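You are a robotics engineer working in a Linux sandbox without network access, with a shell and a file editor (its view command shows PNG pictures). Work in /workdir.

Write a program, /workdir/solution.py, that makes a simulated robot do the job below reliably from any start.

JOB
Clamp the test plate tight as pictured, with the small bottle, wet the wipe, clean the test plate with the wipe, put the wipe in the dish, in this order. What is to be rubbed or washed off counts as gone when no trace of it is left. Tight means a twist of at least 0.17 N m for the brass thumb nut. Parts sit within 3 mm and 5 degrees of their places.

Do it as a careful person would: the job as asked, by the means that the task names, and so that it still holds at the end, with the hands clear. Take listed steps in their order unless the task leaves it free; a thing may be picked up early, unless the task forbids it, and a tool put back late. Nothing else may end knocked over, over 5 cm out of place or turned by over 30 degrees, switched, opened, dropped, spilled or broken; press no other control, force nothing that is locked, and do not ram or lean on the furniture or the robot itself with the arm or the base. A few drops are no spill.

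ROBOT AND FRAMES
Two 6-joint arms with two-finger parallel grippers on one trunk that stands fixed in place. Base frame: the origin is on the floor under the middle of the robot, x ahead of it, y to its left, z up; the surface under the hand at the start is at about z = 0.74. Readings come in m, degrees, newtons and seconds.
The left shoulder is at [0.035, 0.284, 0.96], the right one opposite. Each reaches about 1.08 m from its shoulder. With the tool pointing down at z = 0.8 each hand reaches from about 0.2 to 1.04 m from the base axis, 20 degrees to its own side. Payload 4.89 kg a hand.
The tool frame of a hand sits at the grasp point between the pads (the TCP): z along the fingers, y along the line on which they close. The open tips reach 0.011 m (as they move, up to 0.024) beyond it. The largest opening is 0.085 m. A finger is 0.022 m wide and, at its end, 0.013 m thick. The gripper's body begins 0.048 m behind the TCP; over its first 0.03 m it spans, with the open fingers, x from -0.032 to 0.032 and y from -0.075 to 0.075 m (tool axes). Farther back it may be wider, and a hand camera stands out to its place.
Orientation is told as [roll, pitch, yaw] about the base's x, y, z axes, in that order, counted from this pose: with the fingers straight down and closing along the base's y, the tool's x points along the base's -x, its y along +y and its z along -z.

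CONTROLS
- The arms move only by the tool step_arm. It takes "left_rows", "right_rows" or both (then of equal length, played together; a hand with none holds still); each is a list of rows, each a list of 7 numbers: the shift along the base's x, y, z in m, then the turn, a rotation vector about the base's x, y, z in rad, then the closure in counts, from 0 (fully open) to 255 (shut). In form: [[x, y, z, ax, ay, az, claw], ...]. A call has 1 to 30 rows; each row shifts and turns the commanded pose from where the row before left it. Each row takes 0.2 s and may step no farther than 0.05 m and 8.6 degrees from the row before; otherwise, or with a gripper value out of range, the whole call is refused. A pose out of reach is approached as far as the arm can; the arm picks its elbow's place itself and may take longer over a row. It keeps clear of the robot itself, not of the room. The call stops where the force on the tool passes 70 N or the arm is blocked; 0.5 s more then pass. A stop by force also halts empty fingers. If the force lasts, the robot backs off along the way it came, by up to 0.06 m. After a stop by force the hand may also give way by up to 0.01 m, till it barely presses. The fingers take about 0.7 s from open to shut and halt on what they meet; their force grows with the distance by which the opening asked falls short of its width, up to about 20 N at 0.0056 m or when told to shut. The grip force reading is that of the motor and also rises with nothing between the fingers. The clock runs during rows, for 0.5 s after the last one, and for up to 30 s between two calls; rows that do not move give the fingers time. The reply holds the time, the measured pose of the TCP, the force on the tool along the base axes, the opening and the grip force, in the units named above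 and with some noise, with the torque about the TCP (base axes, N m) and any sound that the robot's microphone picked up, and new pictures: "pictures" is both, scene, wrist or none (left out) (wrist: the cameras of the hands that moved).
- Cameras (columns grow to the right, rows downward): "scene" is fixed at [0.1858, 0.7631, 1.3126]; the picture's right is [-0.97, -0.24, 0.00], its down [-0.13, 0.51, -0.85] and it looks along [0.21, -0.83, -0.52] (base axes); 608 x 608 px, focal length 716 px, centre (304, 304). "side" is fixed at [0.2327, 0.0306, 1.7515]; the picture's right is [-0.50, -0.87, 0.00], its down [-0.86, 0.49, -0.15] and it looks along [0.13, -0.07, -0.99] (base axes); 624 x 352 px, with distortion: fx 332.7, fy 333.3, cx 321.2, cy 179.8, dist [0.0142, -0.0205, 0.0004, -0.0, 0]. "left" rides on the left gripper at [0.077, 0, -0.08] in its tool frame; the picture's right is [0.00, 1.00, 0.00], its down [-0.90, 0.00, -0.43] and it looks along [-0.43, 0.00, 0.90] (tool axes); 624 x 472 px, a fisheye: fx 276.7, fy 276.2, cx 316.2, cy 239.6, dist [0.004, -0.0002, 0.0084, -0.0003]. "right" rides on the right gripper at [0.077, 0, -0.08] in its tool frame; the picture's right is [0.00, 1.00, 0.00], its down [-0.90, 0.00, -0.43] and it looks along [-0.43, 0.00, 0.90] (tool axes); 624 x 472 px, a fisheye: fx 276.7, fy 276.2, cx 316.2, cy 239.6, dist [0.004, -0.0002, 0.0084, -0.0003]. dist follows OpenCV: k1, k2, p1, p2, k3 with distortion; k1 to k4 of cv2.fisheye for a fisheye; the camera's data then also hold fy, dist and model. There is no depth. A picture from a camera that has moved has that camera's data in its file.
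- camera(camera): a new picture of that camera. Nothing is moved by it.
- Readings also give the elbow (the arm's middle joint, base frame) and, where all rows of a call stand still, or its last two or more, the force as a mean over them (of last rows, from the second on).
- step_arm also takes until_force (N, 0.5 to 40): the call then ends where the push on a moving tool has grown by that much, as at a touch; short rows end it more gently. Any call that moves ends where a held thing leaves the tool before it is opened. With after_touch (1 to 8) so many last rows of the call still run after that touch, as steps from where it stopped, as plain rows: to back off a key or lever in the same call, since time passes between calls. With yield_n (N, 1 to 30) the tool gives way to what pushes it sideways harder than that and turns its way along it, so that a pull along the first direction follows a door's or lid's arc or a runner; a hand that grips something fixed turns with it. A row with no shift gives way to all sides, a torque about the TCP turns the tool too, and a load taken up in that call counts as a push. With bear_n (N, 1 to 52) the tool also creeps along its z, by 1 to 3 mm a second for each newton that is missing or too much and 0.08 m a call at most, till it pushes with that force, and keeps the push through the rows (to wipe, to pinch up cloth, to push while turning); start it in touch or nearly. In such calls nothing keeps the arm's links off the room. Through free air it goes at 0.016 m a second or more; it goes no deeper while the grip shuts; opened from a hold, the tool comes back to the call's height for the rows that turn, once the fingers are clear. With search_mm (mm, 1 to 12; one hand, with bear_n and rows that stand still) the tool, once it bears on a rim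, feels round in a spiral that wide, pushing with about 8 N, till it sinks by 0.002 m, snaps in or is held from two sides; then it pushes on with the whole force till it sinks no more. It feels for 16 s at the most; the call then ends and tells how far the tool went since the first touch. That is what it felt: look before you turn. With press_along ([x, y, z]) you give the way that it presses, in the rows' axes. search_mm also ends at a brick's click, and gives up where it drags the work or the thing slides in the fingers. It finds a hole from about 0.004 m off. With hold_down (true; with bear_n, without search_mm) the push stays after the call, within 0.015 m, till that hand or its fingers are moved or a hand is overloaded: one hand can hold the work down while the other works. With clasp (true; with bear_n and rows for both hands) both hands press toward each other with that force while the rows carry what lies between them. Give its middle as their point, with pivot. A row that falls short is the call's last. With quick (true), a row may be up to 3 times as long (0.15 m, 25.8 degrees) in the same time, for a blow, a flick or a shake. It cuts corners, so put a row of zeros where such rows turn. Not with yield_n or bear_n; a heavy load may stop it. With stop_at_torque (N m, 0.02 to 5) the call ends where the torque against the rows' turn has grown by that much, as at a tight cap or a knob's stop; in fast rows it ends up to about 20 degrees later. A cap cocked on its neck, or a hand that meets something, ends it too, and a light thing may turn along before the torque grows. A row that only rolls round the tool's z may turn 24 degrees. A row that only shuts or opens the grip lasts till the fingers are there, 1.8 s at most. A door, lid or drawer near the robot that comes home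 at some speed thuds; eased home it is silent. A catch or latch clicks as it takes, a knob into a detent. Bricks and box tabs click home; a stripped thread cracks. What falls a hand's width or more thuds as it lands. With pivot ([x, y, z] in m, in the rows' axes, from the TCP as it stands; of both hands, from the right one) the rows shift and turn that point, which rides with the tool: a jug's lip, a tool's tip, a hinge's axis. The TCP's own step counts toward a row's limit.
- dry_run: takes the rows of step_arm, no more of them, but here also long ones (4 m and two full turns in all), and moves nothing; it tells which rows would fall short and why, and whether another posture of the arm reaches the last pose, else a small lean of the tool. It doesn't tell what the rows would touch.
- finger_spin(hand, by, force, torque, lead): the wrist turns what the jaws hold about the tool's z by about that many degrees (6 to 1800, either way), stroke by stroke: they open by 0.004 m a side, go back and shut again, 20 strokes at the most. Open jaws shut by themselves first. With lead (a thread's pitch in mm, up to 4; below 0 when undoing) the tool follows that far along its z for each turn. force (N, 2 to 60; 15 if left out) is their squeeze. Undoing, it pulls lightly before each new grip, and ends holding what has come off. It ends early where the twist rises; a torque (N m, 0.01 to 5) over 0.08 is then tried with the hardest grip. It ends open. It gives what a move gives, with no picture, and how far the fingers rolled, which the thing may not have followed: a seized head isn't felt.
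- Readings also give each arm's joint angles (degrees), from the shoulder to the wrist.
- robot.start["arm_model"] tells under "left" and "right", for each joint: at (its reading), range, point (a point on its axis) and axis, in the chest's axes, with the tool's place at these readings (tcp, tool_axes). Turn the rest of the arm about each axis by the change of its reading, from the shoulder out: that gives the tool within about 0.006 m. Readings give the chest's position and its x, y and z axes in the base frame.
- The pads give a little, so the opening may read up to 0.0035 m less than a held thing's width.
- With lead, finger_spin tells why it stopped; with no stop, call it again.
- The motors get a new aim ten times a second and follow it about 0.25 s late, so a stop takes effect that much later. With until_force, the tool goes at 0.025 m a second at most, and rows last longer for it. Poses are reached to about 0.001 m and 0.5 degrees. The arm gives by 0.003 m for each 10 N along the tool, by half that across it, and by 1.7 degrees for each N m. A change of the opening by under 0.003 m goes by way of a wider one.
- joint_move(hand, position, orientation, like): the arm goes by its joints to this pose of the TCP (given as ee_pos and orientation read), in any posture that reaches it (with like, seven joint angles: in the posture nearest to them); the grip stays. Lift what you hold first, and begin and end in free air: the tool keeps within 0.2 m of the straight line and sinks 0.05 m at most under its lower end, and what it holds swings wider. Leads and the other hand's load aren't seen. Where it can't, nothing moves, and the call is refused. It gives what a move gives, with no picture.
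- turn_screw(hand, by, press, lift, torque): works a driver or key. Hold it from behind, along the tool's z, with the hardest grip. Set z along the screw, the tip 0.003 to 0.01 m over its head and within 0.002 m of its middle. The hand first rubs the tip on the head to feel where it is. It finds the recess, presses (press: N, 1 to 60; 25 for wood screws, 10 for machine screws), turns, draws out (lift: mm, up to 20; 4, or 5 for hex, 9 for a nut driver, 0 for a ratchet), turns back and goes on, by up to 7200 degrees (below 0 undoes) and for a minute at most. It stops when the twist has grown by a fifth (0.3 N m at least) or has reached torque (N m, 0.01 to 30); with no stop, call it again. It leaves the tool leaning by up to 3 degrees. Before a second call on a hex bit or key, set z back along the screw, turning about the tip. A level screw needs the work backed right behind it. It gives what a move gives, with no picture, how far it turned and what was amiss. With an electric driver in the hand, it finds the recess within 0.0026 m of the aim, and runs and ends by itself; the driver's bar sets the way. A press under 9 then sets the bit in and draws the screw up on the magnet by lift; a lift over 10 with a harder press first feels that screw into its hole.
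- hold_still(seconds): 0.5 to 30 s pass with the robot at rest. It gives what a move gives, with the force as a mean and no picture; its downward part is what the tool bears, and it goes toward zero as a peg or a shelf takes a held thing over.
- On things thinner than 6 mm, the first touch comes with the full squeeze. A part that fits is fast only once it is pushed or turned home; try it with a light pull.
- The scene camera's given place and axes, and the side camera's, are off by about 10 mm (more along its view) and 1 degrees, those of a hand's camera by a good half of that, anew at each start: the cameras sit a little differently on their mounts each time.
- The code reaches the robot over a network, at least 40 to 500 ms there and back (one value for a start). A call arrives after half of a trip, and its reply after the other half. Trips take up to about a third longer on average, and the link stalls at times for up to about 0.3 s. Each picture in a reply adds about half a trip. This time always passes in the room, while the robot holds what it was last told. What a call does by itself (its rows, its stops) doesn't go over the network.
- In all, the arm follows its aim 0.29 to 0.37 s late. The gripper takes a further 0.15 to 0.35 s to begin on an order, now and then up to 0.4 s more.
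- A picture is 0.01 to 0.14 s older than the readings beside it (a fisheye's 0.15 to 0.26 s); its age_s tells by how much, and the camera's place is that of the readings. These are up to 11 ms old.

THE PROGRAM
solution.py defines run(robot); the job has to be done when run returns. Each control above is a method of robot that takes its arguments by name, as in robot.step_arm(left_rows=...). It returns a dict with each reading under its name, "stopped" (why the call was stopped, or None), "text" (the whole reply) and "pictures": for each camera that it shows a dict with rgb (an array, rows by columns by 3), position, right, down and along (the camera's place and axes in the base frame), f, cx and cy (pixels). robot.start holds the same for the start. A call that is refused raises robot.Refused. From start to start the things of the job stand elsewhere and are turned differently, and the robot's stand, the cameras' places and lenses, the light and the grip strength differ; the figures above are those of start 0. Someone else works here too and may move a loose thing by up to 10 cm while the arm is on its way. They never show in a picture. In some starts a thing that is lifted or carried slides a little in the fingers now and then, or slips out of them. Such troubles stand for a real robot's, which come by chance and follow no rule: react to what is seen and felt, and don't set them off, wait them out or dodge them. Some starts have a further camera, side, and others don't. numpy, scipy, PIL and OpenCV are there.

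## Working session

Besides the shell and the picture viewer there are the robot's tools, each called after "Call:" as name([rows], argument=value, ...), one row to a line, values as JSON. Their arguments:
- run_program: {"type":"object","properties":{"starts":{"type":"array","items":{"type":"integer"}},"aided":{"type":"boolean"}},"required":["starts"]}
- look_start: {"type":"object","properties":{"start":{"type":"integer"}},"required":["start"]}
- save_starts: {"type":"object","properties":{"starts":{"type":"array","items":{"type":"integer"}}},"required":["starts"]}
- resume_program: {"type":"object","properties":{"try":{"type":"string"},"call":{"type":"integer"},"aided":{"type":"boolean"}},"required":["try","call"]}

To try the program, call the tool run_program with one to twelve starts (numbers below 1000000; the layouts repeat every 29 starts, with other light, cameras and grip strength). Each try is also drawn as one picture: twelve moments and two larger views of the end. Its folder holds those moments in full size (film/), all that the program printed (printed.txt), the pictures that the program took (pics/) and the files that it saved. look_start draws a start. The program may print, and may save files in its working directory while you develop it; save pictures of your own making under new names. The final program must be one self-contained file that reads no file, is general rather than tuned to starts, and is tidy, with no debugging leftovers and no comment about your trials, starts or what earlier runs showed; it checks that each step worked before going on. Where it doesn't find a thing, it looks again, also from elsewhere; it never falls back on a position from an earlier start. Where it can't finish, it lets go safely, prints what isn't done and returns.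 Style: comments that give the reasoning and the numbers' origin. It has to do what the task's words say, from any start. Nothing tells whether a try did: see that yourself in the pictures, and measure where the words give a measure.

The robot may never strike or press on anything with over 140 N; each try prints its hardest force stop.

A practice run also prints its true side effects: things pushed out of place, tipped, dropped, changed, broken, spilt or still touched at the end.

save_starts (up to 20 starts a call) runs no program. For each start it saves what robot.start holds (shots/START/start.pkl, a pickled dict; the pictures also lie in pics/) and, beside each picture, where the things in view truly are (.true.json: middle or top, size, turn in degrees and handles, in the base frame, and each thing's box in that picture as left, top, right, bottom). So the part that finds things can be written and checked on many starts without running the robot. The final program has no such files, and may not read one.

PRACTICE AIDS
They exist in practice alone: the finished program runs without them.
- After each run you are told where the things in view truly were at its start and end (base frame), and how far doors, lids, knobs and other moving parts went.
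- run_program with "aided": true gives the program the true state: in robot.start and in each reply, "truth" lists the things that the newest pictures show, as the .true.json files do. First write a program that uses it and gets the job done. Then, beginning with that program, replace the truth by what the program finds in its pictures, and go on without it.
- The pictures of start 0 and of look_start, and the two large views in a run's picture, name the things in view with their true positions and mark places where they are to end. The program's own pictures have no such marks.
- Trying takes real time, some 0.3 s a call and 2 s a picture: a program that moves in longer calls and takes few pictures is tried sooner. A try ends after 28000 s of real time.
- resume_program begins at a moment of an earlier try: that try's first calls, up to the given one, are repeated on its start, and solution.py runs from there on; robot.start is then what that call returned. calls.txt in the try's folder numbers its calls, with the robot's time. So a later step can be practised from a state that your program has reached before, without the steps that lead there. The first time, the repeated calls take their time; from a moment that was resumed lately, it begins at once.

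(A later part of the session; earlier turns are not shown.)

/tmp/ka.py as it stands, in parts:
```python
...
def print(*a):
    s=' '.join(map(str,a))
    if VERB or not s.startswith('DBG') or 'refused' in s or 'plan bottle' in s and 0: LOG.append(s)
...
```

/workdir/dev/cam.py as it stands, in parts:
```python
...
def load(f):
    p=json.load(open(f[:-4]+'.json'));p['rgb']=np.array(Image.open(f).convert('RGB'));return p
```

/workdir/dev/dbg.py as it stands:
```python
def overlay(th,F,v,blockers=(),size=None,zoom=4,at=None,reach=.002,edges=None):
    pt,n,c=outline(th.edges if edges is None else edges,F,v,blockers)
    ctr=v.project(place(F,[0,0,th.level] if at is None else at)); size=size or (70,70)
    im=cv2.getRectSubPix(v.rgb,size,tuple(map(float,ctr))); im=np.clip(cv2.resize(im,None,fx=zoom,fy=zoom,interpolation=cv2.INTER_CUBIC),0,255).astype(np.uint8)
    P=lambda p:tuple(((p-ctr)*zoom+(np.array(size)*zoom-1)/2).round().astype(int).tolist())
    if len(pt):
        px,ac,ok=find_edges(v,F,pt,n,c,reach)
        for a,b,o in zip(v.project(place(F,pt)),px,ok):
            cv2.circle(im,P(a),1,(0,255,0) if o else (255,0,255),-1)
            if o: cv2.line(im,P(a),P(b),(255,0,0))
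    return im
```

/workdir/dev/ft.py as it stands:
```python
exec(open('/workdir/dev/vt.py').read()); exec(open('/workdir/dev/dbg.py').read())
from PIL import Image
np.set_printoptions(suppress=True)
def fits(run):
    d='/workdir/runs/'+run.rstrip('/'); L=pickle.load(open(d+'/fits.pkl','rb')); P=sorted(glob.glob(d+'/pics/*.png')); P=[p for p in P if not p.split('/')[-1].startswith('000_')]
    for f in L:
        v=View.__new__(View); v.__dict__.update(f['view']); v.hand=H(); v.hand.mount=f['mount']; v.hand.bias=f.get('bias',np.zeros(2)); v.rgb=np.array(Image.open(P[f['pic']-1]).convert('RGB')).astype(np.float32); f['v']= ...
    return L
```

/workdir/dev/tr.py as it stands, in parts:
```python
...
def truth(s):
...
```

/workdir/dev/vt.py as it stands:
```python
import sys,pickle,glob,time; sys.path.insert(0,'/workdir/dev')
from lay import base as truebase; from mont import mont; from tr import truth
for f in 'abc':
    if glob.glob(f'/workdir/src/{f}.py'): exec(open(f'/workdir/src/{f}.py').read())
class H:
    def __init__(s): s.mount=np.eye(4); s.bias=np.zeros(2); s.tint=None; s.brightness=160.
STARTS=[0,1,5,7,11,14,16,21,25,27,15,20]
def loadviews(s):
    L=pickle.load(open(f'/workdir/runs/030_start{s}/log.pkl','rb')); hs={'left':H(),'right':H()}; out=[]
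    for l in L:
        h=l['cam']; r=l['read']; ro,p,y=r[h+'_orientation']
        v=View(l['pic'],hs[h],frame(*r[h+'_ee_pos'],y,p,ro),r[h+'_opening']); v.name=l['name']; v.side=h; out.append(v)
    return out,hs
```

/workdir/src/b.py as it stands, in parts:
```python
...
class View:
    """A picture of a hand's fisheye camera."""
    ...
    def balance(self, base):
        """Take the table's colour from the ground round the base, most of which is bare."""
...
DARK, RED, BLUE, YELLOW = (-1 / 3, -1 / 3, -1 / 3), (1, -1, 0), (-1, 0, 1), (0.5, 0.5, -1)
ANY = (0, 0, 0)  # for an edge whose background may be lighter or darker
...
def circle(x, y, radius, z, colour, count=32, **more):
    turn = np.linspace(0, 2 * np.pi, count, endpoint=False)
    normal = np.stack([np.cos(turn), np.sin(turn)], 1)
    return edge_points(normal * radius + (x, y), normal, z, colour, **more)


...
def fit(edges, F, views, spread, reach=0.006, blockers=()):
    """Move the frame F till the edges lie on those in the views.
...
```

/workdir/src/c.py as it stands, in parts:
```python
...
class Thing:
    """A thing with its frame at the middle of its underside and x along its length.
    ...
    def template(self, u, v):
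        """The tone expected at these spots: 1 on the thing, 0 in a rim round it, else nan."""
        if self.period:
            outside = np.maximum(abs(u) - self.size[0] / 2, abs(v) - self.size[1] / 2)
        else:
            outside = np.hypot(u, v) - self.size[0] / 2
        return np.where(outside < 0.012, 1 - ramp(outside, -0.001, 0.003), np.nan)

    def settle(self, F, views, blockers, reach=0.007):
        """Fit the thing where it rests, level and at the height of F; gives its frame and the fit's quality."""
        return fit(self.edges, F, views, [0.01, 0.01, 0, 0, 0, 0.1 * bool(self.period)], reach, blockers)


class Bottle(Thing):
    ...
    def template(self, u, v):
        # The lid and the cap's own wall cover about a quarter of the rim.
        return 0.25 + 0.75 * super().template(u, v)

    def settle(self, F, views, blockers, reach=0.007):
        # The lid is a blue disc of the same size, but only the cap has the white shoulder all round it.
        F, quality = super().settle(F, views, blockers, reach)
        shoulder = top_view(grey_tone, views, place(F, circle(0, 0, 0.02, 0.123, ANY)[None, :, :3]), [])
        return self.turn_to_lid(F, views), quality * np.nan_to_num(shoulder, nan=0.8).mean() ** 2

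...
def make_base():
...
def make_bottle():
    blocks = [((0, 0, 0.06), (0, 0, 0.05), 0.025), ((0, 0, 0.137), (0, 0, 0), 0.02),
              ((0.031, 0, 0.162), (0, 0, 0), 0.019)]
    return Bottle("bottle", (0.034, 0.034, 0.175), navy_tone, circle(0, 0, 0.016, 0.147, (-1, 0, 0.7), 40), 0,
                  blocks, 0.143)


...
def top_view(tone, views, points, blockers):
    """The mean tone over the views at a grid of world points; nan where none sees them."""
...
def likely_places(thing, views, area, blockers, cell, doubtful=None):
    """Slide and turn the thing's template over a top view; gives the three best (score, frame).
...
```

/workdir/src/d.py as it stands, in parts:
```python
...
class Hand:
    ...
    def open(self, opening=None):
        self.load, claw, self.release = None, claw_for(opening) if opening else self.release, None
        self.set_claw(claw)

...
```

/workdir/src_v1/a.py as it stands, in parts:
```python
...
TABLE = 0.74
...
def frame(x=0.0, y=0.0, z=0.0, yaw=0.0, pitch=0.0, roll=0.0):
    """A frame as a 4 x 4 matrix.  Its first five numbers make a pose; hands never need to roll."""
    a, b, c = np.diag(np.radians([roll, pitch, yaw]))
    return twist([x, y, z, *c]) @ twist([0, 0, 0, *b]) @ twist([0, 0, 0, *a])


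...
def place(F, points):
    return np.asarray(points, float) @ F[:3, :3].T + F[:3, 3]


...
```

Call:
run_program(starts=[0,8,3,1], aided=true)

```text
start 0: the program ran to its end; ended at 477 s after 235 calls; force stops 0; side effects: none; picture: runs/040_start0/film.png
truly, at the start (base frame, m): test plate middle [0.33, 0.16, 0.749], turned 85.0 degrees; head clamp bar middle [0.458, 0.247, 0.746], turned 83.0 degrees; tail clamp bar middle [0.585, 0.179, 0.747], turned 88.0 degrees; brass thumb nut middle [0.523, -0.235, 0.747], turned -43.0 degrees; brass thumb nut middle [0.567, 0.025, 0.747], turned -173.0 degrees; small bottle middle [0.377, -0.248, 0.813], turned -88.0 degrees; wipe middle [0.302, -0.26, 0.743]; waste top [0.534, -0.129, 0.744], turned -86.0 degrees; small bottle flip lid middle [0.408, -0.247, 0.902], turned to 130.0 degrees (shut 0.0, open 140.0); small bottle cap middle [0.377, -0.248, 0.88], turned -88.0 degrees; dish middle [0.534, -0.129, 0.751], turned -86.0 degrees; leaflet middle [0.74, -0.086, 0.873], turned -89.0 degrees; scrap tray middle [0.402, 0.455, 0.757], turned -90.0 degrees
truly, at the end (base frame, m): test plate middle [0.33, 0.16, 0.749], turned 85.0 degrees; head clamp bar middle [0.458, 0.247, 0.746], turned 83.0 degrees; tail clamp bar middle [0.585, 0.179, 0.747], turned 88.0 degrees; brass thumb nut middle [0.523, -0.235, 0.747], turned -43.0 degrees; brass thumb nut middle [0.567, 0.025, 0.747], turned -173.0 degrees; small bottle middle [0.377, -0.248, 0.813], turned -88.0 degrees; wipe middle [0.302, -0.26, 0.743]; waste top [0.534, -0.129, 0.744], turned -86.0 degrees; keeper cap middle [0.402, 0.59, 0.874], turned -90.0 degrees; gum pipe middle [0.402, 0.695, 0.853], turned -90.0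 degrees; steel roller middle [0.402, 0.695, 0.819], turned -90.0 degrees; new blue roller middle [0.402, 0.695, 0.786], turned -90.0 degrees; small bottle flip lid middle [0.408, -0.247, 0.902], turned to 130.0 degrees (shut 0.0, open 140.0); small bottle cap middle [0.377, -0.248, 0.88], turned -88.0 degrees; scrap tray middle [0.402, 0.455, 0.757], turned -90.0 degrees
truly, parts that move: small bottle flip lid turns from 0 (shut) to 140 (open) degrees: 130 at the start, 130 to 130 on the way, 130 at the end
[47 110s] Trouble: the bottle is not to be seen
[70 153s] Trouble: the bottle is not to be seen
[93 198s] Trouble: the bottle is not to be seen
[118 245s] Trouble: the bottle is not to be seen
[141 289s] Trouble: the bottle is not to be seen
[164 334s] Trouble: the bottle is not to be seen
[187 378s] Trouble: the bottle is not to be seen
[211 430s] Trouble: the bottle is not to be seen
[234 473s] Trouble: the bottle is not to be seen
[235 477s] Not done: put the wipe in the dish

start 8: the program ran to its end; ended at 305 s after 163 calls; force stops 0; side effects: none; picture: runs/040_start8/film.png
truly, at the start (base frame, m): test plate middle [0.362, 0.123, 0.749], turned -93.0 degrees; head clamp bar middle [0.496, 0.165, 0.746], turned -81.0 degrees; tail clamp bar middle [0.551, 0.107, 0.747], turned -92.0 degrees; brass thumb nut middle [0.582, -0.079, 0.747], turned -151.0 degrees; brass thumb nut middle [0.603, 0.028, 0.747], turned 152.0 degrees; small bottle middle [0.438, -0.395, 0.813], turned 94.0 degrees; wipe middle [0.352, -0.36, 0.743]; waste top [0.602, -0.223, 0.744], turned -88.0 degrees; small bottle cap middle [0.438, -0.395, 0.88], turned 94.0 degrees; small bottle flip lid middle [0.407, -0.398, 0.902], turned to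 130.0 degrees (shut 0.0, open 140.0); leaflet middle [0.786, -0.054, 0.873], turned -93.0 degrees; dish middle [0.602, -0.223, 0.751], turned -88.0 degrees; scrap tray middle [0.452, 0.355, 0.757], turned -90.0 degrees; light switch rocker middle [0.946, -0.52, 1.143], turned to 7.0 degrees (shut -7.0, open 7.0); keeper cap middle [0.452, 0.49, 0.874], turned -90.0 degrees
truly, at the end (base frame, m): test plate middle [0.362, 0.123, 0.749], turned -93.0 degrees; head clamp bar middle [0.496, 0.165, 0.746], turned -81.0 degrees; tail clamp bar middle [0.551, 0.107, 0.747], turned -92.0 degrees; brass thumb nut middle [0.582, -0.079, 0.747], turned -151.0 degrees; brass thumb nut middle [0.603, 0.028, 0.747], turned 152.0 degrees; small bottle middle [0.438, -0.395, 0.813], turned 94.0 degrees; wipe middle [0.352, -0.36, 0.743]; waste top [0.602, -0.223, 0.744], turned -88.0 degrees; keeper cap middle [0.452, 0.49, 0.874], turned -90.0 degrees; small bottle flip lid middle [0.407, -0.398, 0.902], turned to 130.0 degrees (shut 0.0, open 140.0); gum pipe middle [0.452, 0.595, 0.853], turned -90.0 degrees; small bottle cap middle [0.438, -0.395, 0.88], turned 94.0 degrees; keeper cap middle [0.452, 0.7, 0.874], turned -90.0 degrees; steel roller middle [0.452, 0.595, 0.819], turned -90.0 degrees; new blue roller middle [0.452, 0.595, 0.786], turned -90.0 degrees
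truly, parts that move: small bottle flip lid turns from 0 (shut) to 140 (open) degrees: 130 at the start, 130 to 130 on the way, 130 at the end; light switch rocker turns from -7 (shut) to 7 (open) degrees: 7 at the start, 7 to 7 on the way, 7 at the end
[47 102s] Trouble: the bottle is not to be seen
[70 141s] Trouble: the bottle is not to be seen
[93 181s] Trouble: the bottle is not to be seen
[116 221s] Trouble: the bottle is not to be seen
[139 261s] Trouble: the bottle is not to be seen
[162 300s] Trouble: the bottle is not to be seen
[163 305s] Not done: wet the wipe; clean the plate; put the wipe in the dish

start 3: the program ran to its end; ended at 471 s after 511 calls; force stops 0; side effects: none; picture: runs/040_start3/film.png
truly, at the start (base frame, m): test plate middle [0.346, 0.209, 0.749], turned -89.0 degrees; head clamp bar middle [0.461, 0.255, 0.746], turned -92.0 degrees; tail clamp bar middle [0.523, 0.138, 0.747], turned -85.0 degrees; brass thumb nut middle [0.391, -0.246, 0.747], turned -42.0 degrees; brass thumb nut middle [0.582, 0.122, 0.747], turned -120.0 degrees; small bottle middle [0.524, -0.283, 0.813], turned -145.0 degrees; wipe middle [0.302, -0.26, 0.743]; waste top [0.559, -0.142, 0.744], turned -110.0 degrees; small bottle flip lid middle [0.542, -0.309, 0.902], turned to 130.0 degrees (shut 0.0, open 140.0); small bottle cap middle [0.524, -0.283, 0.88], turned -145.0 degrees; keeper cap middle [0.402, 0.59, 0.874], turned -90.0 degrees; scrap tray middle [0.402, 0.455, 0.757], turned -90.0 degrees; dish middle [0.559, -0.142, 0.751], turned -110.0 degrees; leaflet middle [0.751, 0.035, 0.873], turned -91.0 degrees; leaflet middle [0.691, 0.695, 0.873], turned -90.0 degrees; gum pipe middle [0.402, 0.695, 0.853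], turned -90.0 degrees
truly, at the end (base frame, m): test plate middle [0.346, 0.209, 0.749], turned -89.0 degrees; head clamp bar middle [0.461, 0.255, 0.746], turned -92.0 degrees; tail clamp bar middle [0.523, 0.138, 0.747], turned -85.0 degrees; brass thumb nut middle [0.391, -0.246, 0.747], turned -42.0 degrees; brass thumb nut middle [0.582, 0.122, 0.747], turned -120.0 degrees; small bottle middle [0.525, -0.284, 0.813], turned -145.0 degrees; wipe middle [0.513, -0.19, 0.761]; waste top [0.578, -0.146, 0.744], turned -107.0 degrees; keeper cap middle [0.402, 0.59, 0.874], turned -90.0 degrees; gum pipe middle [0.402, 0.695, 0.853], turned -90.0 degrees; steel roller middle [0.402, 0.695, 0.819], turned -90.0 degrees; keeper cap middle [0.402, 0.8, 0.874], turned -90.0 degrees; small bottle flip lid middle [0.542, -0.31, 0.902], turned to 130.1 degrees (shut 0.0, open 140.0); new blue roller middle [0.402, 0.695, 0.786], turned -90.0 degrees; small bottle cap middle [0.525, -0.284, 0.88], turned -145.0 degrees; scrap tray middle [0.402, 0.455, 0.757], turned -90.0 degrees
truly, parts that move: small bottle flip lid turns from 0 (shut) to 140 (open) degrees: 130 at the start, 130 to 130.1 on the way, 130.1 at the end
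[146 223s] Trouble: stopped in row 16 (left hand): the held thing left the tool; the commanded pose is now the measured one
[159 251s] Trouble: the fingers have missed the wipe
[182 304s] Trouble: the fingers have missed the wipe
[216 376s] Trouble: the fingers have missed the wipe
[370 409s] Trouble: no way to take the wipe
[511 448s] Trouble: no way to take the wipe
[511 448s] Not done: put the wipe in the dish

start 1: the program ran to its end; ended at 454 s after 214 calls; force stops 0; side effects: none; picture: runs/040_start1/film.png
truly, at the start (base frame, m): test plate middle [0.402, 0.211, 0.749], turned -93.0 degrees; head clamp bar middle [0.563, 0.244, 0.746], turned 109.0 degrees; tail clamp bar middle [0.699, 0.198, 0.747], turned -91.0 degrees; brass thumb nut middle [0.695, -0.011, 0.747], turned 131.0 degrees; brass thumb nut middle [0.471, -0.256, 0.747], turned -116.0 degrees; small bottle middle [0.545, -0.263, 0.813], turned 15.0 degrees; wipe middle [0.402, -0.26, 0.743]; waste top [0.655, -0.15, 0.744], turned -90.0 degrees; small bottle flip lid middle [0.537, -0.233, 0.902], turned to 130.0 degrees (shut 0.0, open 140.0); small bottle cap middle [0.545, -0.263, 0.88], turned 15.0 degrees; dish middle [0.655, -0.15, 0.751], turned -90.0 degrees; leaflet middle [0.837, -0.074, 0.873], turned -88.0 degrees; keeper cap middle [0.502, 0.59, 0.874], turned -90.0 degrees; scrap tray middle [0.502, 0.455, 0.757], turned -90.0 degrees; leaflet middle [0.791, 0.695, 0.873], turned -90.0 degrees; gum pipe middle [0.502, 0.695, 0.853], turned -90.0 degrees
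truly, at the end (base frame, m): test plate middle [0.402, 0.211, 0.749], turned -93.0 degrees; head clamp bar middle [0.563, 0.244, 0.746], turned 109.0 degrees; tail clamp bar middle [0.699, 0.198, 0.747], turned -91.0 degrees; brass thumb nut middle [0.695, -0.011, 0.747], turned 131.0 degrees; brass thumb nut middle [0.471, -0.256, 0.747], turned -116.0 degrees; small bottle middle [0.544, -0.263, 0.813], turned 15.0 degrees; wipe middle [0.401, -0.257, 0.742]; waste top [0.655, -0.15, 0.744], turned -90.0 degrees; keeper cap middle [0.502, 0.59, 0.874], turned -90.0 degrees; gum pipe middle [0.502, 0.695, 0.853], turned -90.0 degrees; steel roller middle [0.502, 0.695, 0.819], turned -90.0 degrees; keeper cap middle [0.502, 0.8, 0.874], turned -90.0 degrees; new blue roller middle [0.502, 0.695, 0.786], turned -90.0 degrees; small bottle cap middle [0.544, -0.263, 0.88], turned 15.0 degrees; scrap tray middle [0.502, 0.455, 0.757], turned -90.0 degrees; small bottle flip lid middle [0.536, -0.233, 0.902], turned to 130.0 degrees (shut 0.0, open 140.0)
truly, parts that move: small bottle flip lid turns from 0 (shut) to 140 (open) degrees: 130 at the start, 130 to 130 on the way, 130 at the end
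[47 102s] Trouble: the bottle is not to be seen
[70 140s] Trouble: the bottle is not to be seen
[93 181s] Trouble: the bottle is not to be seen
[116 220s] Trouble: the bottle is not to be seen
[165 346s] Trouble: the fingers have missed the wipe
[187 392s] Trouble: the fingers have missed the wipe
[203 419s] Trouble: the right hand has no clear way
[206 425s] Trouble: the right hand has no clear way
[210 439s] Trouble: the right hand has no clear way
[213 446s] Trouble: the right hand has no clear way
[214 454s] Not done: put the wipe in the dish
```

```bash
cd /workdir; grep -v refused runs/040_start3/dbg.txt | cut -c1-170 | head -90; grep -h "find bottle" runs/040_start[018]/dbg.txt | head -8
```

```text
[13 p7 22s] DBG calibrate right q=1.00 base [ 0.352  -0.0493  0.74    0.0064 -0.    ] bias [0.06 0.34]
[13 p7 22s] DBG find bottle merit 0.33 [  0.5249  -0.2834   0.74   -55.9936  -0.    ]
[19 p10 34s] DBG calibrate right q=1.00 base [ 0.352  -0.0494  0.74   -0.0165 -0.    ] bias [0.08 0.45]
[30 p15 54s] DBG calibrate left q=1.00 base [ 0.3521 -0.0497  0.74   -0.1341 -0.    ] bias [0.29 0.78]
[36 p18 66s] DBG calibrate left q=1.00 base [ 0.352  -0.0498  0.74   -0.1378 -0.    ] bias [0.42 0.76]
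[36 p18 66s] DBG find bottle merit 0.33 [  0.5247  -0.2843   0.74   -56.1378  -0.    ]
[36 p18 66s] DBG find red bar merit 0.83 [ 0.5239  0.1392  0.74   94.6708 -0.    ]
[36 p18 66s] DBG find plate merit 0.82 [  0.3461   0.209    0.74   -89.4815  -0.    ]
[36 p18 66s] DBG find dish merit 0.78 [ 0.5591 -0.1416  0.74   69.8595 -0.    ]
[36 p18 66s] DBG find wipe merit 0.83 [ 0.3018 -0.2608  0.74    7.8561 -0.    ]
[36 p18 66s] DBG find silver bar merit 0.81 [ 0.4614  0.2549  0.74   87.7145 -0.    ]
[36 p18 66s] DBG find nut merit 0.89 [ 0.3907 -0.246   0.74   -0.1378 -0.    ]
[36 p18 66s] DBG find nut merit 0.89 [ 0.5822  0.1227  0.74   -0.1378 -0.    ]
[38 p19 92s] DBG check wipe q=0.95 moved [0.5 0.8 0. ] -0.02
[38 p19 92s] DBG shades from above [1.42 1.44 1.46 1.49 1.53]
[40 p20 95s] DBG check bottle q=0.90 moved [-0.8  0.7  0. ] 0.00
[106 p20 127s] DBG plan bottle right [  0.492  -0.349   0.868  63.862 -60.   ] [  0.278  -0.218   0.9   -60.    -60.   ] [  0.523  -0.287   0.828  63.862 -60.   ]
[107 p21 131s] DBG cap 1.00 0.00
[110 p21 136s] DBG squeeze 112 2.4 42
[111 p21 138s] DBG squeeze 114 8.1 42
[112 p21 139s] DBG squeeze 116 8.0 42
[113 p21 141s] DBG squeeze 118 12.4 42
[114 p21 142s] DBG squeeze 120 16.5 42
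[115 p21 143s] DBG squeeze 122 16.9 42
[116 p21 145s] DBG squeeze 124 21.0 42
[116 p21 145s] DBG grasp 124 0.049 21.0
[120 p22 158s] DBG cover 1.0 256
[122 p22 164s] DBG squeeze 126 25.2 42
[129 p23 186s] DBG check bottle q=0.95 moved [ 0.4 -0.1  0. ] 0.00
[131 p24 190s] DBG check wipe q=0.97 moved [0.  0.4 0. ] 0.12
[131 p24 190s] DBG shades from above [1.02 1.04 1.05 1.08 1.1 ]
[133 p25 193s] DBG check dish q=0.92 moved [ 0.2 -0.2  0. ] 0.05
[138 p25 198s] DBG plan wipe left pick [ 0.302 -0.26   0.752 97.958 -0.   ] put [  0.559  -0.142   0.768 129.913  -0.   ] open 0.085
[139 p26 204s] DBG check wipe q=0.97 moved [0.  0.4 0. ] -0.32
[140 p27 206s] DBG check wipe q=0.49 moved [0.7 0.5 0. ] 0.25
[140 p27 206s] DBG find wipe merit 0.46 [ 0.3007 -0.2589  0.74    7.8577 -0.    ]
[145 p27 219s] DBG pinch 0.018 8.2
[146 p28 223s] DBG stopped stopped in row 16 (left hand): the held thing left the tool; the commanded pose is now the measured one
[146 p28 223s] Trouble: stopped in row 16 (left hand): the held thing left the tool; the commanded pose is now the measured one
[150 p29 228s] DBG find wipe merit 0.40 [ 0.5399 -0.1124  0.74   75.8622 -0.    ]
[152 p30 232s] DBG check dish q=0.80 moved [0.1 0.1 0. ] -0.14
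[153 p30 232s] DBG plan wipe left pick [   0.54    -0.112    0.762 -104.138   -0.   ] put [  0.559  -0.141   0.768 159.773  -0.   ] open 0.053
[158 p30 249s] DBG pinch 0.0164 0.0
[159 p30 251s] Trouble: the fingers have missed the wipe
[162 p31 257s] DBG find wipe merit 0.00 None
[172 p36 272s] DBG find wipe merit 0.52 [ 0.7172 -0.3806  0.74   91.8622 -0.    ]
[174 p37 278s] DBG check dish q=0.46 moved [ 1.7 -8.2  0. ] 2.85
[174 p37 278s] DBG find dish merit 0.49 [ 0.5776 -0.1458  0.74   72.8226 -0.    ]
[176 p37 286s] DBG plan wipe right pick [ 0.717 -0.381  0.762 91.862 -0.   ] put [ 0.578 -0.146  0.768 12.823 -0.   ] open 0.053
[181 p37 303s] DBG pinch 0.0164 0.0
[182 p37 304s] Trouble: the fingers have missed the wipe
[185 p38 310s] DBG find wipe merit 0.00 None
[195 p43 325s] DBG find wipe merit 0.00 None
[206 p48 346s] DBG find wipe merit 0.58 [  0.6871  -0.4556   0.74   123.8622  -0.    ]
[208 p49 352s] DBG check dish q=0.78 moved [ 0.2 -0.3  0. ] -0.21
[210 p49 359s] DBG plan wipe right pick [  0.687  -0.456   0.762 -56.138  -0.   ] put [  0.578  -0.146   0.768 -17.383  -0.   ] open 0.053
[215 p49 375s] DBG pinch 0.0165 0.1
[216 p49 376s] Trouble: the fingers have missed the wipe
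[219 p50 381s] DBG find wipe merit 0.00 None
[229 p55 397s] DBG find wipe merit 0.48 [ 0.181  -0.1094  0.74   91.9835 -0.    ]
[231 p56 403s] DBG check dish q=0.84 moved [0.2 0.8 0. ] 0.28
[370 p56 409s] Trouble: no way to take the wipe
[372 p57 440s] DBG check dish q=0.78 moved [-0.2 -0.7  0. ] -0.24
[511 p57 448s] Trouble: no way to take the wipe
[511 p57 448s] Not done: put the wipe in the dish
[511 p57 448s] DBG cpu 114
[13 p7 24s] DBG find bottle merit 0.00 None
[24 p12 46s] DBG find bottle merit 0.00 None
[24 p12 46s] DBG find bottle merit 0.00 None
[36 p18 88s] DBG find bottle merit 0.00 None
[47 p23 110s] DBG find bottle merit 0.00 None
[59 p29 132s] DBG find bottle merit 0.00 None
[70 p34 153s] DBG find bottle merit 0.00 None
[82 p40 176s] DBG find bottle merit 0.00 None
```

View /workdir/runs/040_start3/film.png

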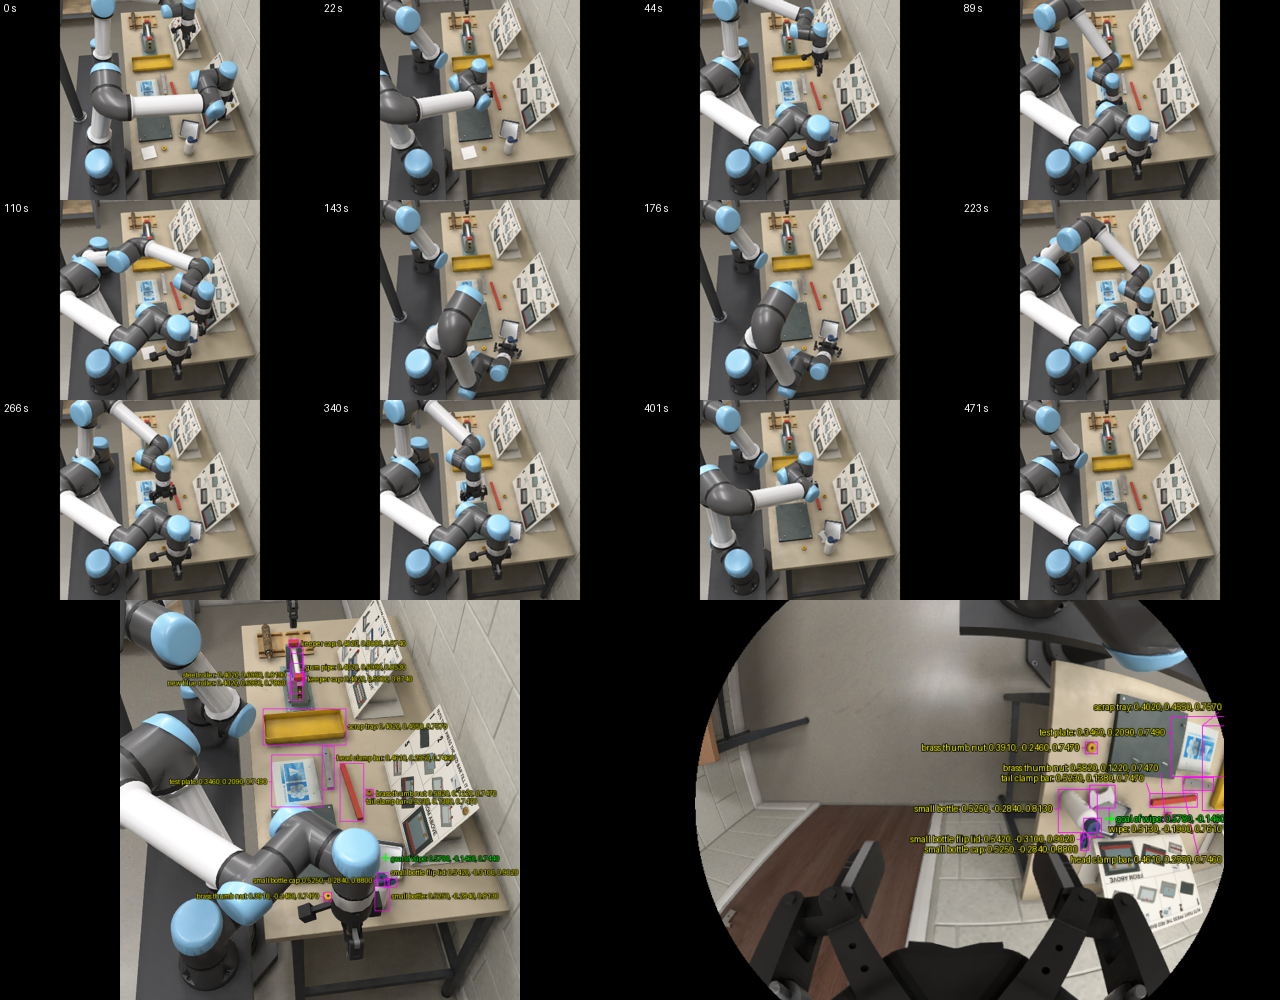

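```bash
cd /workdir; ls runs/040_start3/pics/*.png | sed 's/.*\///' | tr '\n' ' ' | cut -c1-900; python3 - <<'E'
import glob
from PIL import Image
import numpy as np
P=[p for p in sorted(glob.glob('/workdir/runs/040_start3/pics/*.png')) if '/000_' not in p]
I=[np.array(Image.open(P[i-1]).convert('RGB')) for i in (24,27,28,29,30,31)]
Image.fromarray(np.vstack([np.hstack(I[:3]),np.hstack(I[3:])])).save('/workdir/pics/m.png')
E
```

```text
000_left.png 000_right.png 000_scene.png 000_side.png 001_right.png 002_left.png 006_right.png 009_right.png 011_right.png 014_right.png 016_right.png 019_right.png 021_right.png 024_right.png 028_left.png 030_left.png 033_left.png 035_left.png 038_left.png 040_left.png 043_left.png 046_left.png 049_left.png 051_left.png 123_right.png 139_right.png 150_right.png 153_right.png 155_right.png 162_left.png 163_left.png 170_left.png 175_left.png 177_left.png 189_left.png 191_left.png 193_left.png 195_left.png 198_left.png 200_left.png 202_left.png 215_right.png 217_right.png 219_right.png 221_right.png 223_right.png 226_right.png 229_left.png 231_left.png 233_left.png 236_left.png 238_left.png 240_left.png 253_right.png 255_right.png 257_right.png 259_right.png 261_right.png 263_right.png 266_right.png 408_left.png 
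```

View /workdir/pics/m.png

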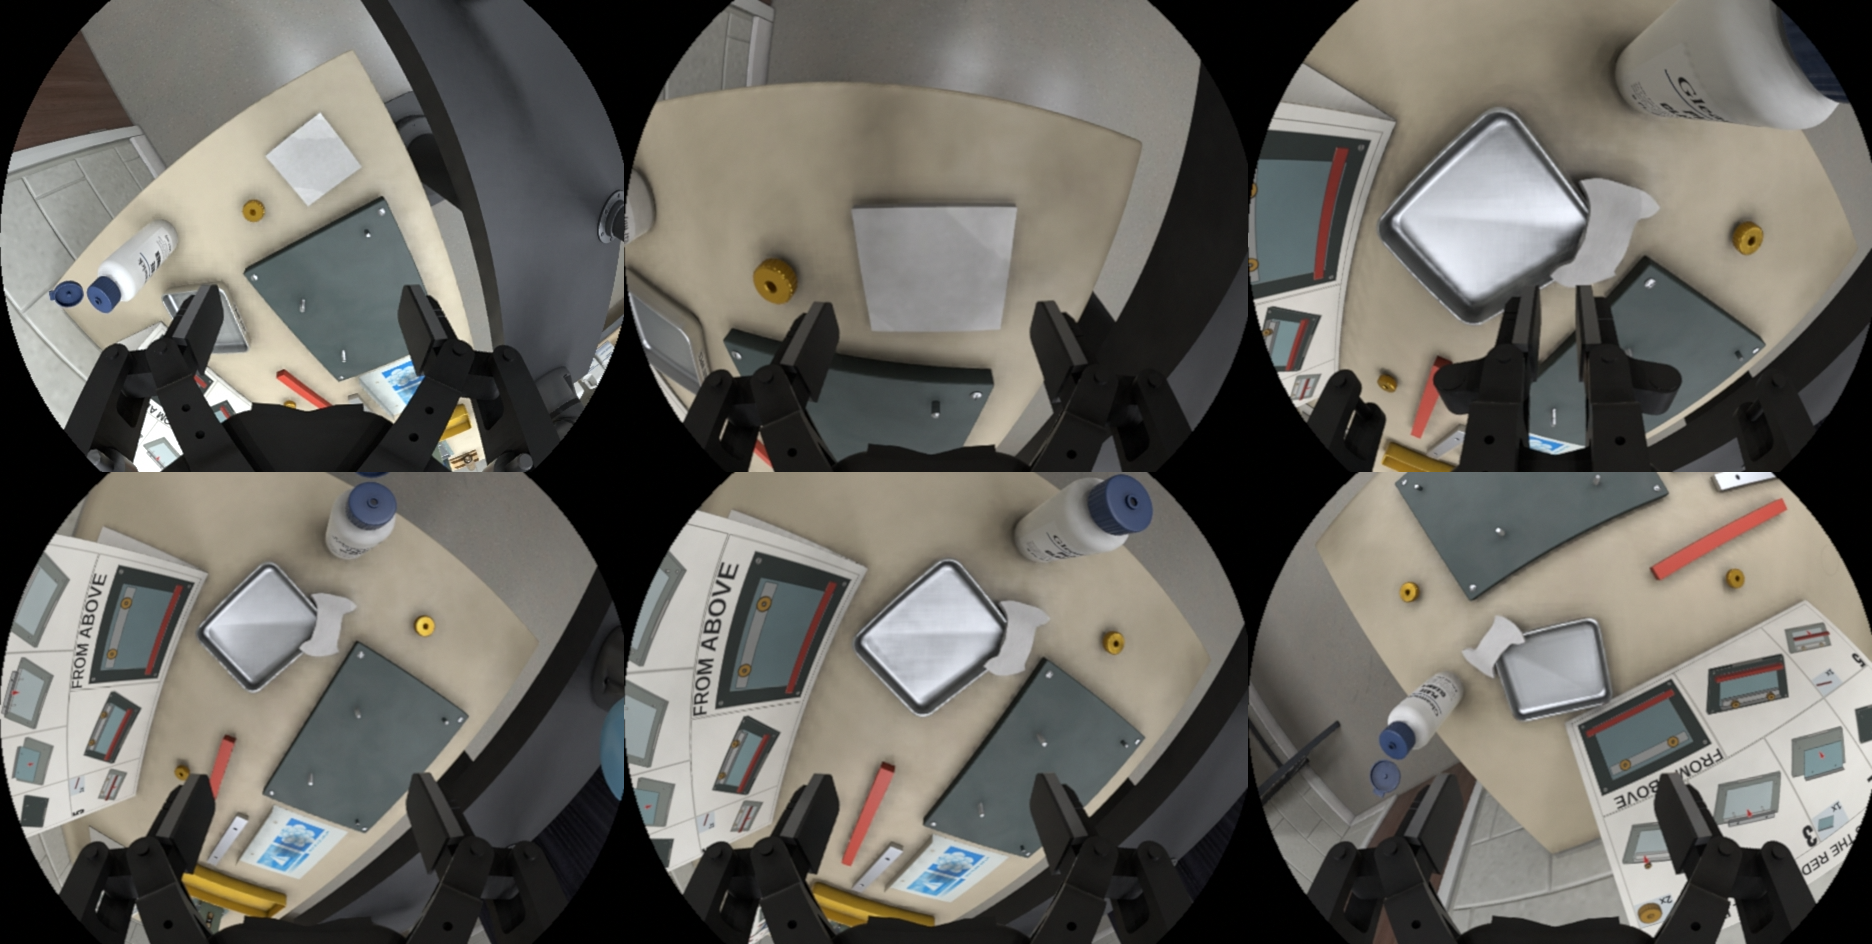

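```bash
cd /workdir; grep -v refused runs/040_start1/dbg.txt | cut -c1-170 | sed -n '/plan bottle/,$p' | head -60; grep -A12 "plan bottle" runs/040_start0/dbg.txt | head -3; grep -v refused runs/040_start0/dbg.txt | grep -v "find bottle" | cut -c1-170 | tail -32 | head -20
```

```text
[132 p63 265s] DBG plan bottle right [   0.598   -0.212    0.868 -136.207  -60.   ] [  0.39   -0.213   0.9   -75.    -60.   ] [   0.548   -0.26     0.828 -136.207  -60.  
[133 p64 271s] DBG cap 0.96 0.00
[136 p64 276s] DBG squeeze 112 1.5 25.6
[137 p64 278s] DBG squeeze 114 4.3 25.6
[138 p64 280s] DBG squeeze 116 7.1 25.6
[139 p64 281s] DBG squeeze 118 10.2 25.6
[140 p64 282s] DBG squeeze 120 12.3 25.6
[140 p64 282s] DBG grasp 120 0.0491 12.3
[143 p65 289s] DBG cover 1.0 256
[145 p65 297s] DBG squeeze 122 15.3 25.6
[152 p66 318s] DBG check bottle q=0.95 moved [ 0.6 -0.2  0. ] 0.00
[154 p67 320s] DBG check wipe q=0.97 moved [-0.1  0.   0. ] 0.48
[154 p67 320s] DBG shades from above [1.12 1.13 1.14 1.16 1.21]
[156 p68 324s] DBG check dish q=0.91 moved [-0.  -0.3  0. ] 0.20
[157 p68 324s] DBG plan wipe right pick [ 0.402 -0.26   0.752  8.218 -0.   ] put [ 0.655 -0.15   0.768 90.32  -0.   ] open 0.085
[158 p69 329s] DBG check wipe q=0.97 moved [0.2 0.6 0. ] -0.05
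[159 p70 330s] DBG check wipe q=0.38 moved [ 0.5 -0.6  0. ] -0.29
[159 p70 330s] DBG find wipe merit 0.45 [ 0.4027 -0.2583  0.74    8.0836 -0.    ]
[164 p70 344s] DBG pinch 0.0138 0.5
[165 p70 346s] Trouble: the fingers have missed the wipe
[168 p71 350s] DBG find wipe merit 0.00 None
[178 p76 366s] DBG find wipe merit 0.42 [ 0.284  -0.1225  0.74   84.1547 -0.    ]
[180 p77 371s] DBG check dish q=0.91 moved [-0.6 -0.2  0. ] 0.04
[181 p77 371s] DBG plan wipe right pick [ 0.284 -0.123  0.762 84.155 -0.   ] put [  0.655  -0.151   0.768 120.359  -0.   ] open 0.053
[186 p77 391s] DBG pinch 0.0173 0.1
[187 p77 392s] Trouble: the fingers have missed the wipe
[190 p78 396s] DBG find wipe merit 0.00 None
[200 p83 413s] DBG find wipe merit 0.40 [  0.8115   0.0769   0.74   156.1547  -0.    ]
[202 p84 419s] DBG check dish q=0.91 moved [0.4 0.3 0. ] -0.04
[203 p84 419s] DBG plan wipe right pick [  0.811   0.077   0.762 156.155  -0.   ] put [   0.655   -0.15     0.768 -119.68    -0.   ] open 0.053
[203 p84 419s] Trouble: the right hand has no clear way
[205 p85 425s] DBG check dish q=0.94 moved [-0.6 -0.1  0. ] -0.05
[206 p85 425s] DBG plan wipe right pick [  0.811   0.077   0.762 156.155  -0.   ] put [   0.655   -0.151    0.768 -149.73    -0.   ] open 0.053
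[206 p85 425s] Trouble: the right hand has no clear way
[209 p86 439s] DBG check dish q=0.91 moved [0.4 0.8 0. ] -0.13
[210 p86 439s] DBG plan wipe right pick [  0.811   0.077   0.762 -23.845  -0.   ] put [   0.654   -0.15     0.768 -119.864   -0.   ] open 0.053
[210 p86 439s] Trouble: the right hand has no clear way
[212 p87 446s] DBG check dish q=0.91 moved [0.1 0.1 0. ] 0.17
[213 p87 446s] DBG plan wipe right pick [  0.811   0.077   0.762 -23.845  -0.   ] put [  0.654  -0.15    0.768 150.304  -0.   ] open 0.053
[213 p87 446s] Trouble: the right hand has no clear way
[214 p87 454s] Not done: put the wipe in the dish
[214 p87 454s] DBG cpu 76
[24 p12 46s] DBG find red bar merit 0.82 [ 0.5855  0.1792  0.74   87.7823 -0.    ]
[24 p12 46s] DBG find plate merit 0.43 [ 0.33    0.1597  0.74   85.15   -0.    ]
[24 p12 46s] DBG find dish merit 0.84 [ 0.5339 -0.1281  0.74   93.4373 -0.    ]
[24 p12 46s] DBG find wipe merit 0.87 [ 0.3021 -0.2611  0.74    7.9833 -0.    ]
[24 p12 46s] DBG find silver bar merit 0.83 [ 0.4573  0.2468  0.74   82.6779 -0.    ]
[24 p12 46s] DBG find nut merit 0.86 [ 0.5675  0.0249  0.74    0.0845 -0.    ]
[24 p12 46s] DBG find nut merit 0.86 [ 0.5229 -0.2352  0.74    0.0845 -0.    ]
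[26 p13 70s] DBG check wipe q=0.97 moved [-0.   0.9  0. ] -0.02
[26 p13 70s] DBG shades from above [1.33 1.35 1.37 1.39 1.41]
[47 p23 110s] Trouble: the bottle is not to be seen
[49 p24 114s] DBG check wipe q=0.97 moved [0.3 0.3 0. ] -0.03
[49 p24 114s] DBG shades from above [1.34 1.36 1.38 1.4  1.42]
[70 p34 153s] Trouble: the bottle is not to be seen
[72 p35 158s] DBG check wipe q=0.97 moved [ 0.2 -0.   0. ] 0.15
[72 p35 158s] DBG shades from above [1.32 1.33 1.35 1.38 1.41]
[93 p45 198s] Trouble: the bottle is not to be seen
[95 p46 202s] DBG check wipe q=0.97 moved [-0.2 -0.2  0. ] -0.19
[95 p46 202s] DBG shades from above [1.23 1.25 1.27 1.29 1.31]
[97 p47 206s] DBG check dish q=0.91 moved [ 0.  -0.1  0. ] -0.03
[118 p57 245s] Trouble: the bottle is not to be seen
```

```bash
cd /workdir; cat > dev/pp.py <<'E'
import glob,sys
from PIL import Image
import numpy as np
# pp.py run n n n ... : montage of the program's pictures by their number
P=[p for p in sorted(glob.glob(f'/workdir/runs/{sys.argv[1]}/pics/*.png')) if '/000_' not in p]
I=[np.array(Image.open(P[int(i)-1]).convert('RGB')) for i in sys.argv[2:]]
n=2 if len(I) in (2,4) else min(3,len(I))
while len(I)%n: I.append(0*I[0])
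Image.fromarray(np.vstack([np.hstack(I[i:i+n]) for i in range(0,len(I),n)])).save('/workdir/pics/m.png')
E
python3 dev/pp.py 040_start1 70 71; grep -h "DBG pinch\|gather" runs/033*/dbg.txt; sed -n '160,168p' runs/040_start1/calls.txt | cut -c1-250
```

```text
[389 p74 866s] DBG pinch 0.0247 2.5
[430 p83 976s] DBG pinch 0.0224 3.4
160 331.9 s step_arm
161 335.5 s step_arm
162 341.1 s step_arm
163 342.6 s step_arm
164 344.1 s step_arm
165 346.5 s step_arm
166 348.1 s step_arm
167 348.6 s dry_run
168 350.4 s step_arm
```

View /workdir/pics/m.png

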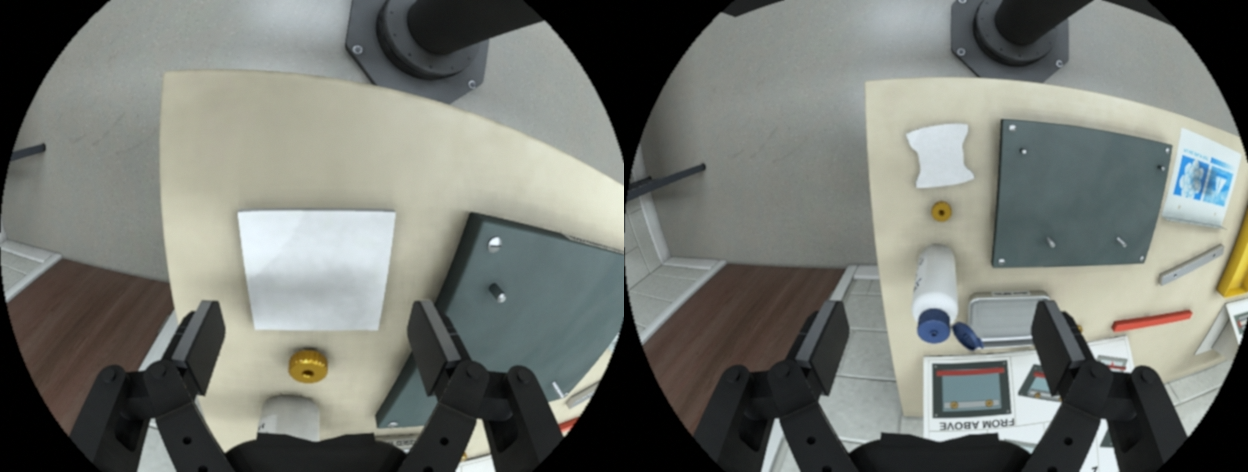

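```bash
cd /workdir; cat > dev/t21.py <<'E'
exec(open('/workdir/dev/ft.py').read())
import json
def runviews(run,lo,hi):
    P=[p for p in sorted(glob.glob(f'/workdir/runs/{run}/pics/*.png')) if '/000_' not in p][lo:hi]; hs={'left':H(),'right':H()}; out=[]
    for p in P:
        j=json.load(open(p[:-4]+'.json')); j['rgb']=np.array(Image.open(p).convert('RGB')); side='left' if 'left' in p else 'right'
        C=np.eye(4); C[:3,:3]=np.array([j['right'],j['down'],j['along']]).T; C[:3,3]=j['position']
        M=np.eye(4); M[:3,:3]=np.array([[0,1,0],[.9,0,.43],[.43,0,-.9]]).T; M[:3,3]=[-.077,0,.08]
        out.append(View(j,hs[side],C@inv(M),.085))
    return out
if __name__=='__main__':
  for run in ('040_start0','040_start8','040_start1','040_start3','033_start14','032_start27'):
    s=int(run.split('start')[1]); T=truth(s); c=np.array(T['small bottle'][0]['centre'][:2]); w=T['wipe'][0]['centre']
    a={14:-45}.get(s,0); B=frame(*w[:2],TABLE,a)@frame(.05,.211)
    V=runviews(run,2,18)
    for v in V: v.balance(B)
    for name,vs in (('first',V[:5]),('all',V)):
        o=f'{run} {name}'
        for rim,level in ((0,.141),(0,.143),(.15,.143),(.25,.143)):
            th=make_bottle(); th.level=level; th.template=lambda u,v:rim+(1-rim)*Thing.template(th,u,v)
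            o+=' |'
            for sc,F in likely_places(th,vs,(B,(-.18,.38),(-.42,.5)),[],.003)[:2]:
                F2,q=th.settle(F,vs,[],.0075); o+=f' {sc:.2f}/{q:.2f}/{np.hypot(*F2[:2,3]-c)*1e3:.0f}'
        print(o)
E
python3 dev/t21.py
```

```text
040_start0 first | 0.60/0.28/4 0.22/0.00/420 | 0.61/0.28/4 0.21/0.00/420 | 0.52/0.28/4 0.24/0.00/557 | 0.30/0.28/4 0.15/0.00/557
040_start0 all | 0.63/0.14/5 0.31/0.00/214 | 0.65/0.14/5 0.32/0.00/214 | 0.58/0.14/5 0.32/0.00/214 | 0.39/0.14/5 0.28/0.00/217
040_start8 first | 0.51/0.31/2 0.35/0.05/30 | 0.50/0.31/2 0.34/0.03/35 | 0.33/0.31/2 0.24/0.00/603 | 0.15/0.00/603 0.14/0.00/481
040_start8 all | 0.56/0.22/2 0.29/0.02/30 | 0.55/0.22/2 0.30/0.02/30 | 0.48/0.22/2 0.24/0.00/513 | 0.30/0.22/2 0.14/0.00/517
040_start1 first | 0.51/0.59/4 0.21/0.00/459 | 0.45/0.59/4 0.21/0.00/456 | 0.27/0.59/4 0.24/0.00/461 | 0.14/0.00/567 0.13/0.00/464
040_start1 all | 0.55/0.34/4 0.19/0.00/288 | 0.51/0.34/4 0.21/0.00/283 | 0.37/0.34/4 0.23/0.00/507 | 0.14/0.00/511 0.13/0.34/4
040_start3 first | 0.69/0.19/36 0.69/0.21/2 | 0.71/0.22/3 0.67/0.19/35 | 0.57/0.22/3 0.54/0.19/35 | 0.28/0.22/3 0.28/0.19/35
040_start3 all | 0.69/0.17/2 0.69/0.09/37 | 0.72/0.17/3 0.67/0.13/35 | 0.58/0.17/3 0.55/0.13/35 | 0.30/0.17/3 0.30/0.13/35
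033_start14 first | 0.60/0.32/4 0.21/0.00/532 | 0.59/0.32/4 0.21/0.00/532 | 0.45/0.32/4 0.24/0.00/537 | 0.17/0.32/4 0.14/0.00/590
033_start14 all | 0.61/0.42/3 0.20/0.00/575 | 0.61/0.42/3 0.19/0.00/369 | 0.47/0.42/3 0.23/0.00/577 | 0.22/0.42/3 0.14/0.00/582
032_start27 first | 0.61/0.60/5 0.21/0.00/526 | 0.54/0.60/5 0.21/0.00/523 | 0.47/0.60/5 0.24/0.00/529 | 0.29/0.60/5 0.14/0.00/267
032_start27 all | 0.63/0.43/5 0.21/0.09/532 | 0.55/0.43/5 0.21/0.00/261 | 0.48/0.43/5 0.24/0.00/264 | 0.31/0.43/5 0.14/0.00/267
```

```bash
cd /workdir; cat > dev/t22.py <<'E'
__name__='x'; exec(open('/workdir/dev/t21.py').read())
def calibrated(run,lo=2,hi=18):
    s=int(run.split('start')[1]); T=truth(s%29); w=T['wipe'][0]['centre']; a={14:-45,16:-45,21:-45,28:-45}.get(s%29,0); B=frame(*w[:2],TABLE,a)@frame(.05,.211)
    V=runviews(run,lo,hi)
    for v in V: v.balance(B)
    for h in {v.hand for v in V}:
        for win in (.02,.002): B2,q=fit(make_base().edges,B,[v for v in V if v.hand is h],[0.05,0.05,0,0,0,0.2]+[0.01]*3+[0.02]*3,win)
    return V,B,T
E
cat > dev/t23.py <<'E'
exec(open('/workdir/dev/t22.py').read())
variants={'old':circle(0,0,0.016,0.147,(-1,0,0.7),40,wall=0.017),'top':circle(0,0,0.016,0.147,(-1,0,0.7),40),'nan':circle(0,0,0.016,0.147,(-1,0,0.7),40,wall=np.nan),'topB':circle(0,0,0.016,0.147,BLUE,40)}
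for run in ('040_start0','040_start8','040_start1','040_start3','033_start14','032_start27'):
    V,B,T=calibrated(run); c=np.array(T['small bottle'][0]['centre'][:2])
    for name,vs in (('first',V[:5]),('all',V)):
        o=f'{run} {name}'; th=make_bottle(); th.level=.141; th.template=lambda u,v:Thing.template(th,u,v)
        for sc,F in likely_places(th,vs,(B,(-.18,.38),(-.42,.5)),[],.003)[:2]:
            sh=top_view(grey_tone,vs,place(F,circle(0,0,0.02,0.123,ANY)[None,:,:3]),[])
            o+=f' || {sc:.2f} sh {np.nanmean(sh):.2f}'
            for k,e in variants.items():
                F2,q=fit(e,F,vs,[.01,.01],.0075); o+=f' {k} {q:.2f}/{np.hypot(*F2[:2,3]-c)*1e3:.0f}'
        print(o)
E
python3 dev/t23.py
```

```text
040_start0 first || 0.57 sh 1.00 old 0.80/1 top 0.62/1 nan 0.91/1 topB 0.66/2 || 0.24 sh 0.48 old 0.17/41 top 0.15/36 nan 0.15/34 topB 0.20/36
040_start0 all || 0.67 sh 1.00 old 0.74/3 top 0.45/1 nan 0.68/3 topB 0.72/3 || 0.33 sh 1.00 old 0.00/220 top 0.00/220 nan 0.00/220 topB 0.00/220
040_start8 first || 0.46 sh 0.98 old 0.88/1 top 0.72/1 nan 0.95/1 topB 0.96/1 || 0.37 sh 0.60 old 0.08/33 top 0.19/35 nan 0.12/35 topB 0.19/36
040_start8 all || 0.52 sh 0.98 old 0.87/1 top 0.65/1 nan 0.78/2 topB 0.78/2 || 0.33 sh 0.77 old 0.10/18 top 0.10/18 nan 0.10/16 topB 0.14/19
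040_start1 first || 0.54 sh 0.98 old 0.82/1 top 0.61/1 nan 0.84/1 topB 0.69/1 || 0.21 sh 0.51 old 0.00/465 top 0.00/465 nan 0.00/465 topB 0.00/465
040_start1 all || 0.61 sh 0.97 old 0.77/2 top 0.42/1 nan 0.64/1 topB 0.41/1 || 0.19 sh 0.80 old 0.00/523 top 0.00/523 nan 0.00/523 topB 0.00/523
040_start3 first || 0.80 sh 0.99 old 0.99/1 top 0.70/1 nan 0.97/1 topB 0.99/1 || 0.70 sh 0.73 old 0.30/47 top 0.22/45 nan 0.29/45 topB 0.30/44
040_start3 all || 0.80 sh 0.99 old 0.99/2 top 0.76/2 nan 0.98/2 topB 0.78/3 || 0.70 sh 0.73 old 0.18/47 top 0.26/45 nan 0.14/45 topB 0.27/44
033_start14 first || 0.58 sh 0.98 old 0.98/2 top 0.53/2 nan 0.95/2 topB 0.98/2 || 0.20 sh 0.00 old 0.00/590 top 0.00/590 nan 0.00/590 topB 0.00/590
033_start14 all || 0.59 sh 0.98 old 0.95/2 top 0.64/2 nan 0.98/2 topB 0.93/2 || 0.20 sh 0.90 old 0.00/380 top 0.00/380 nan 0.00/380 topB 0.00/380
032_start27 first || 0.61 sh 0.99 old 0.87/2 top 0.77/3 nan 0.93/2 topB 0.90/2 || 0.21 sh 0.29 old 0.00/522 top 0.00/522 nan 0.00/522 topB 0.00/522
032_start27 all || 0.61 sh 0.99 old 0.89/3 top 0.69/6 nan 0.91/3 topB 0.71/5 || 0.21 sh 0.95 old 0.11/529 top 0.11/529 nan 0.19/528 topB 0.08/529
```

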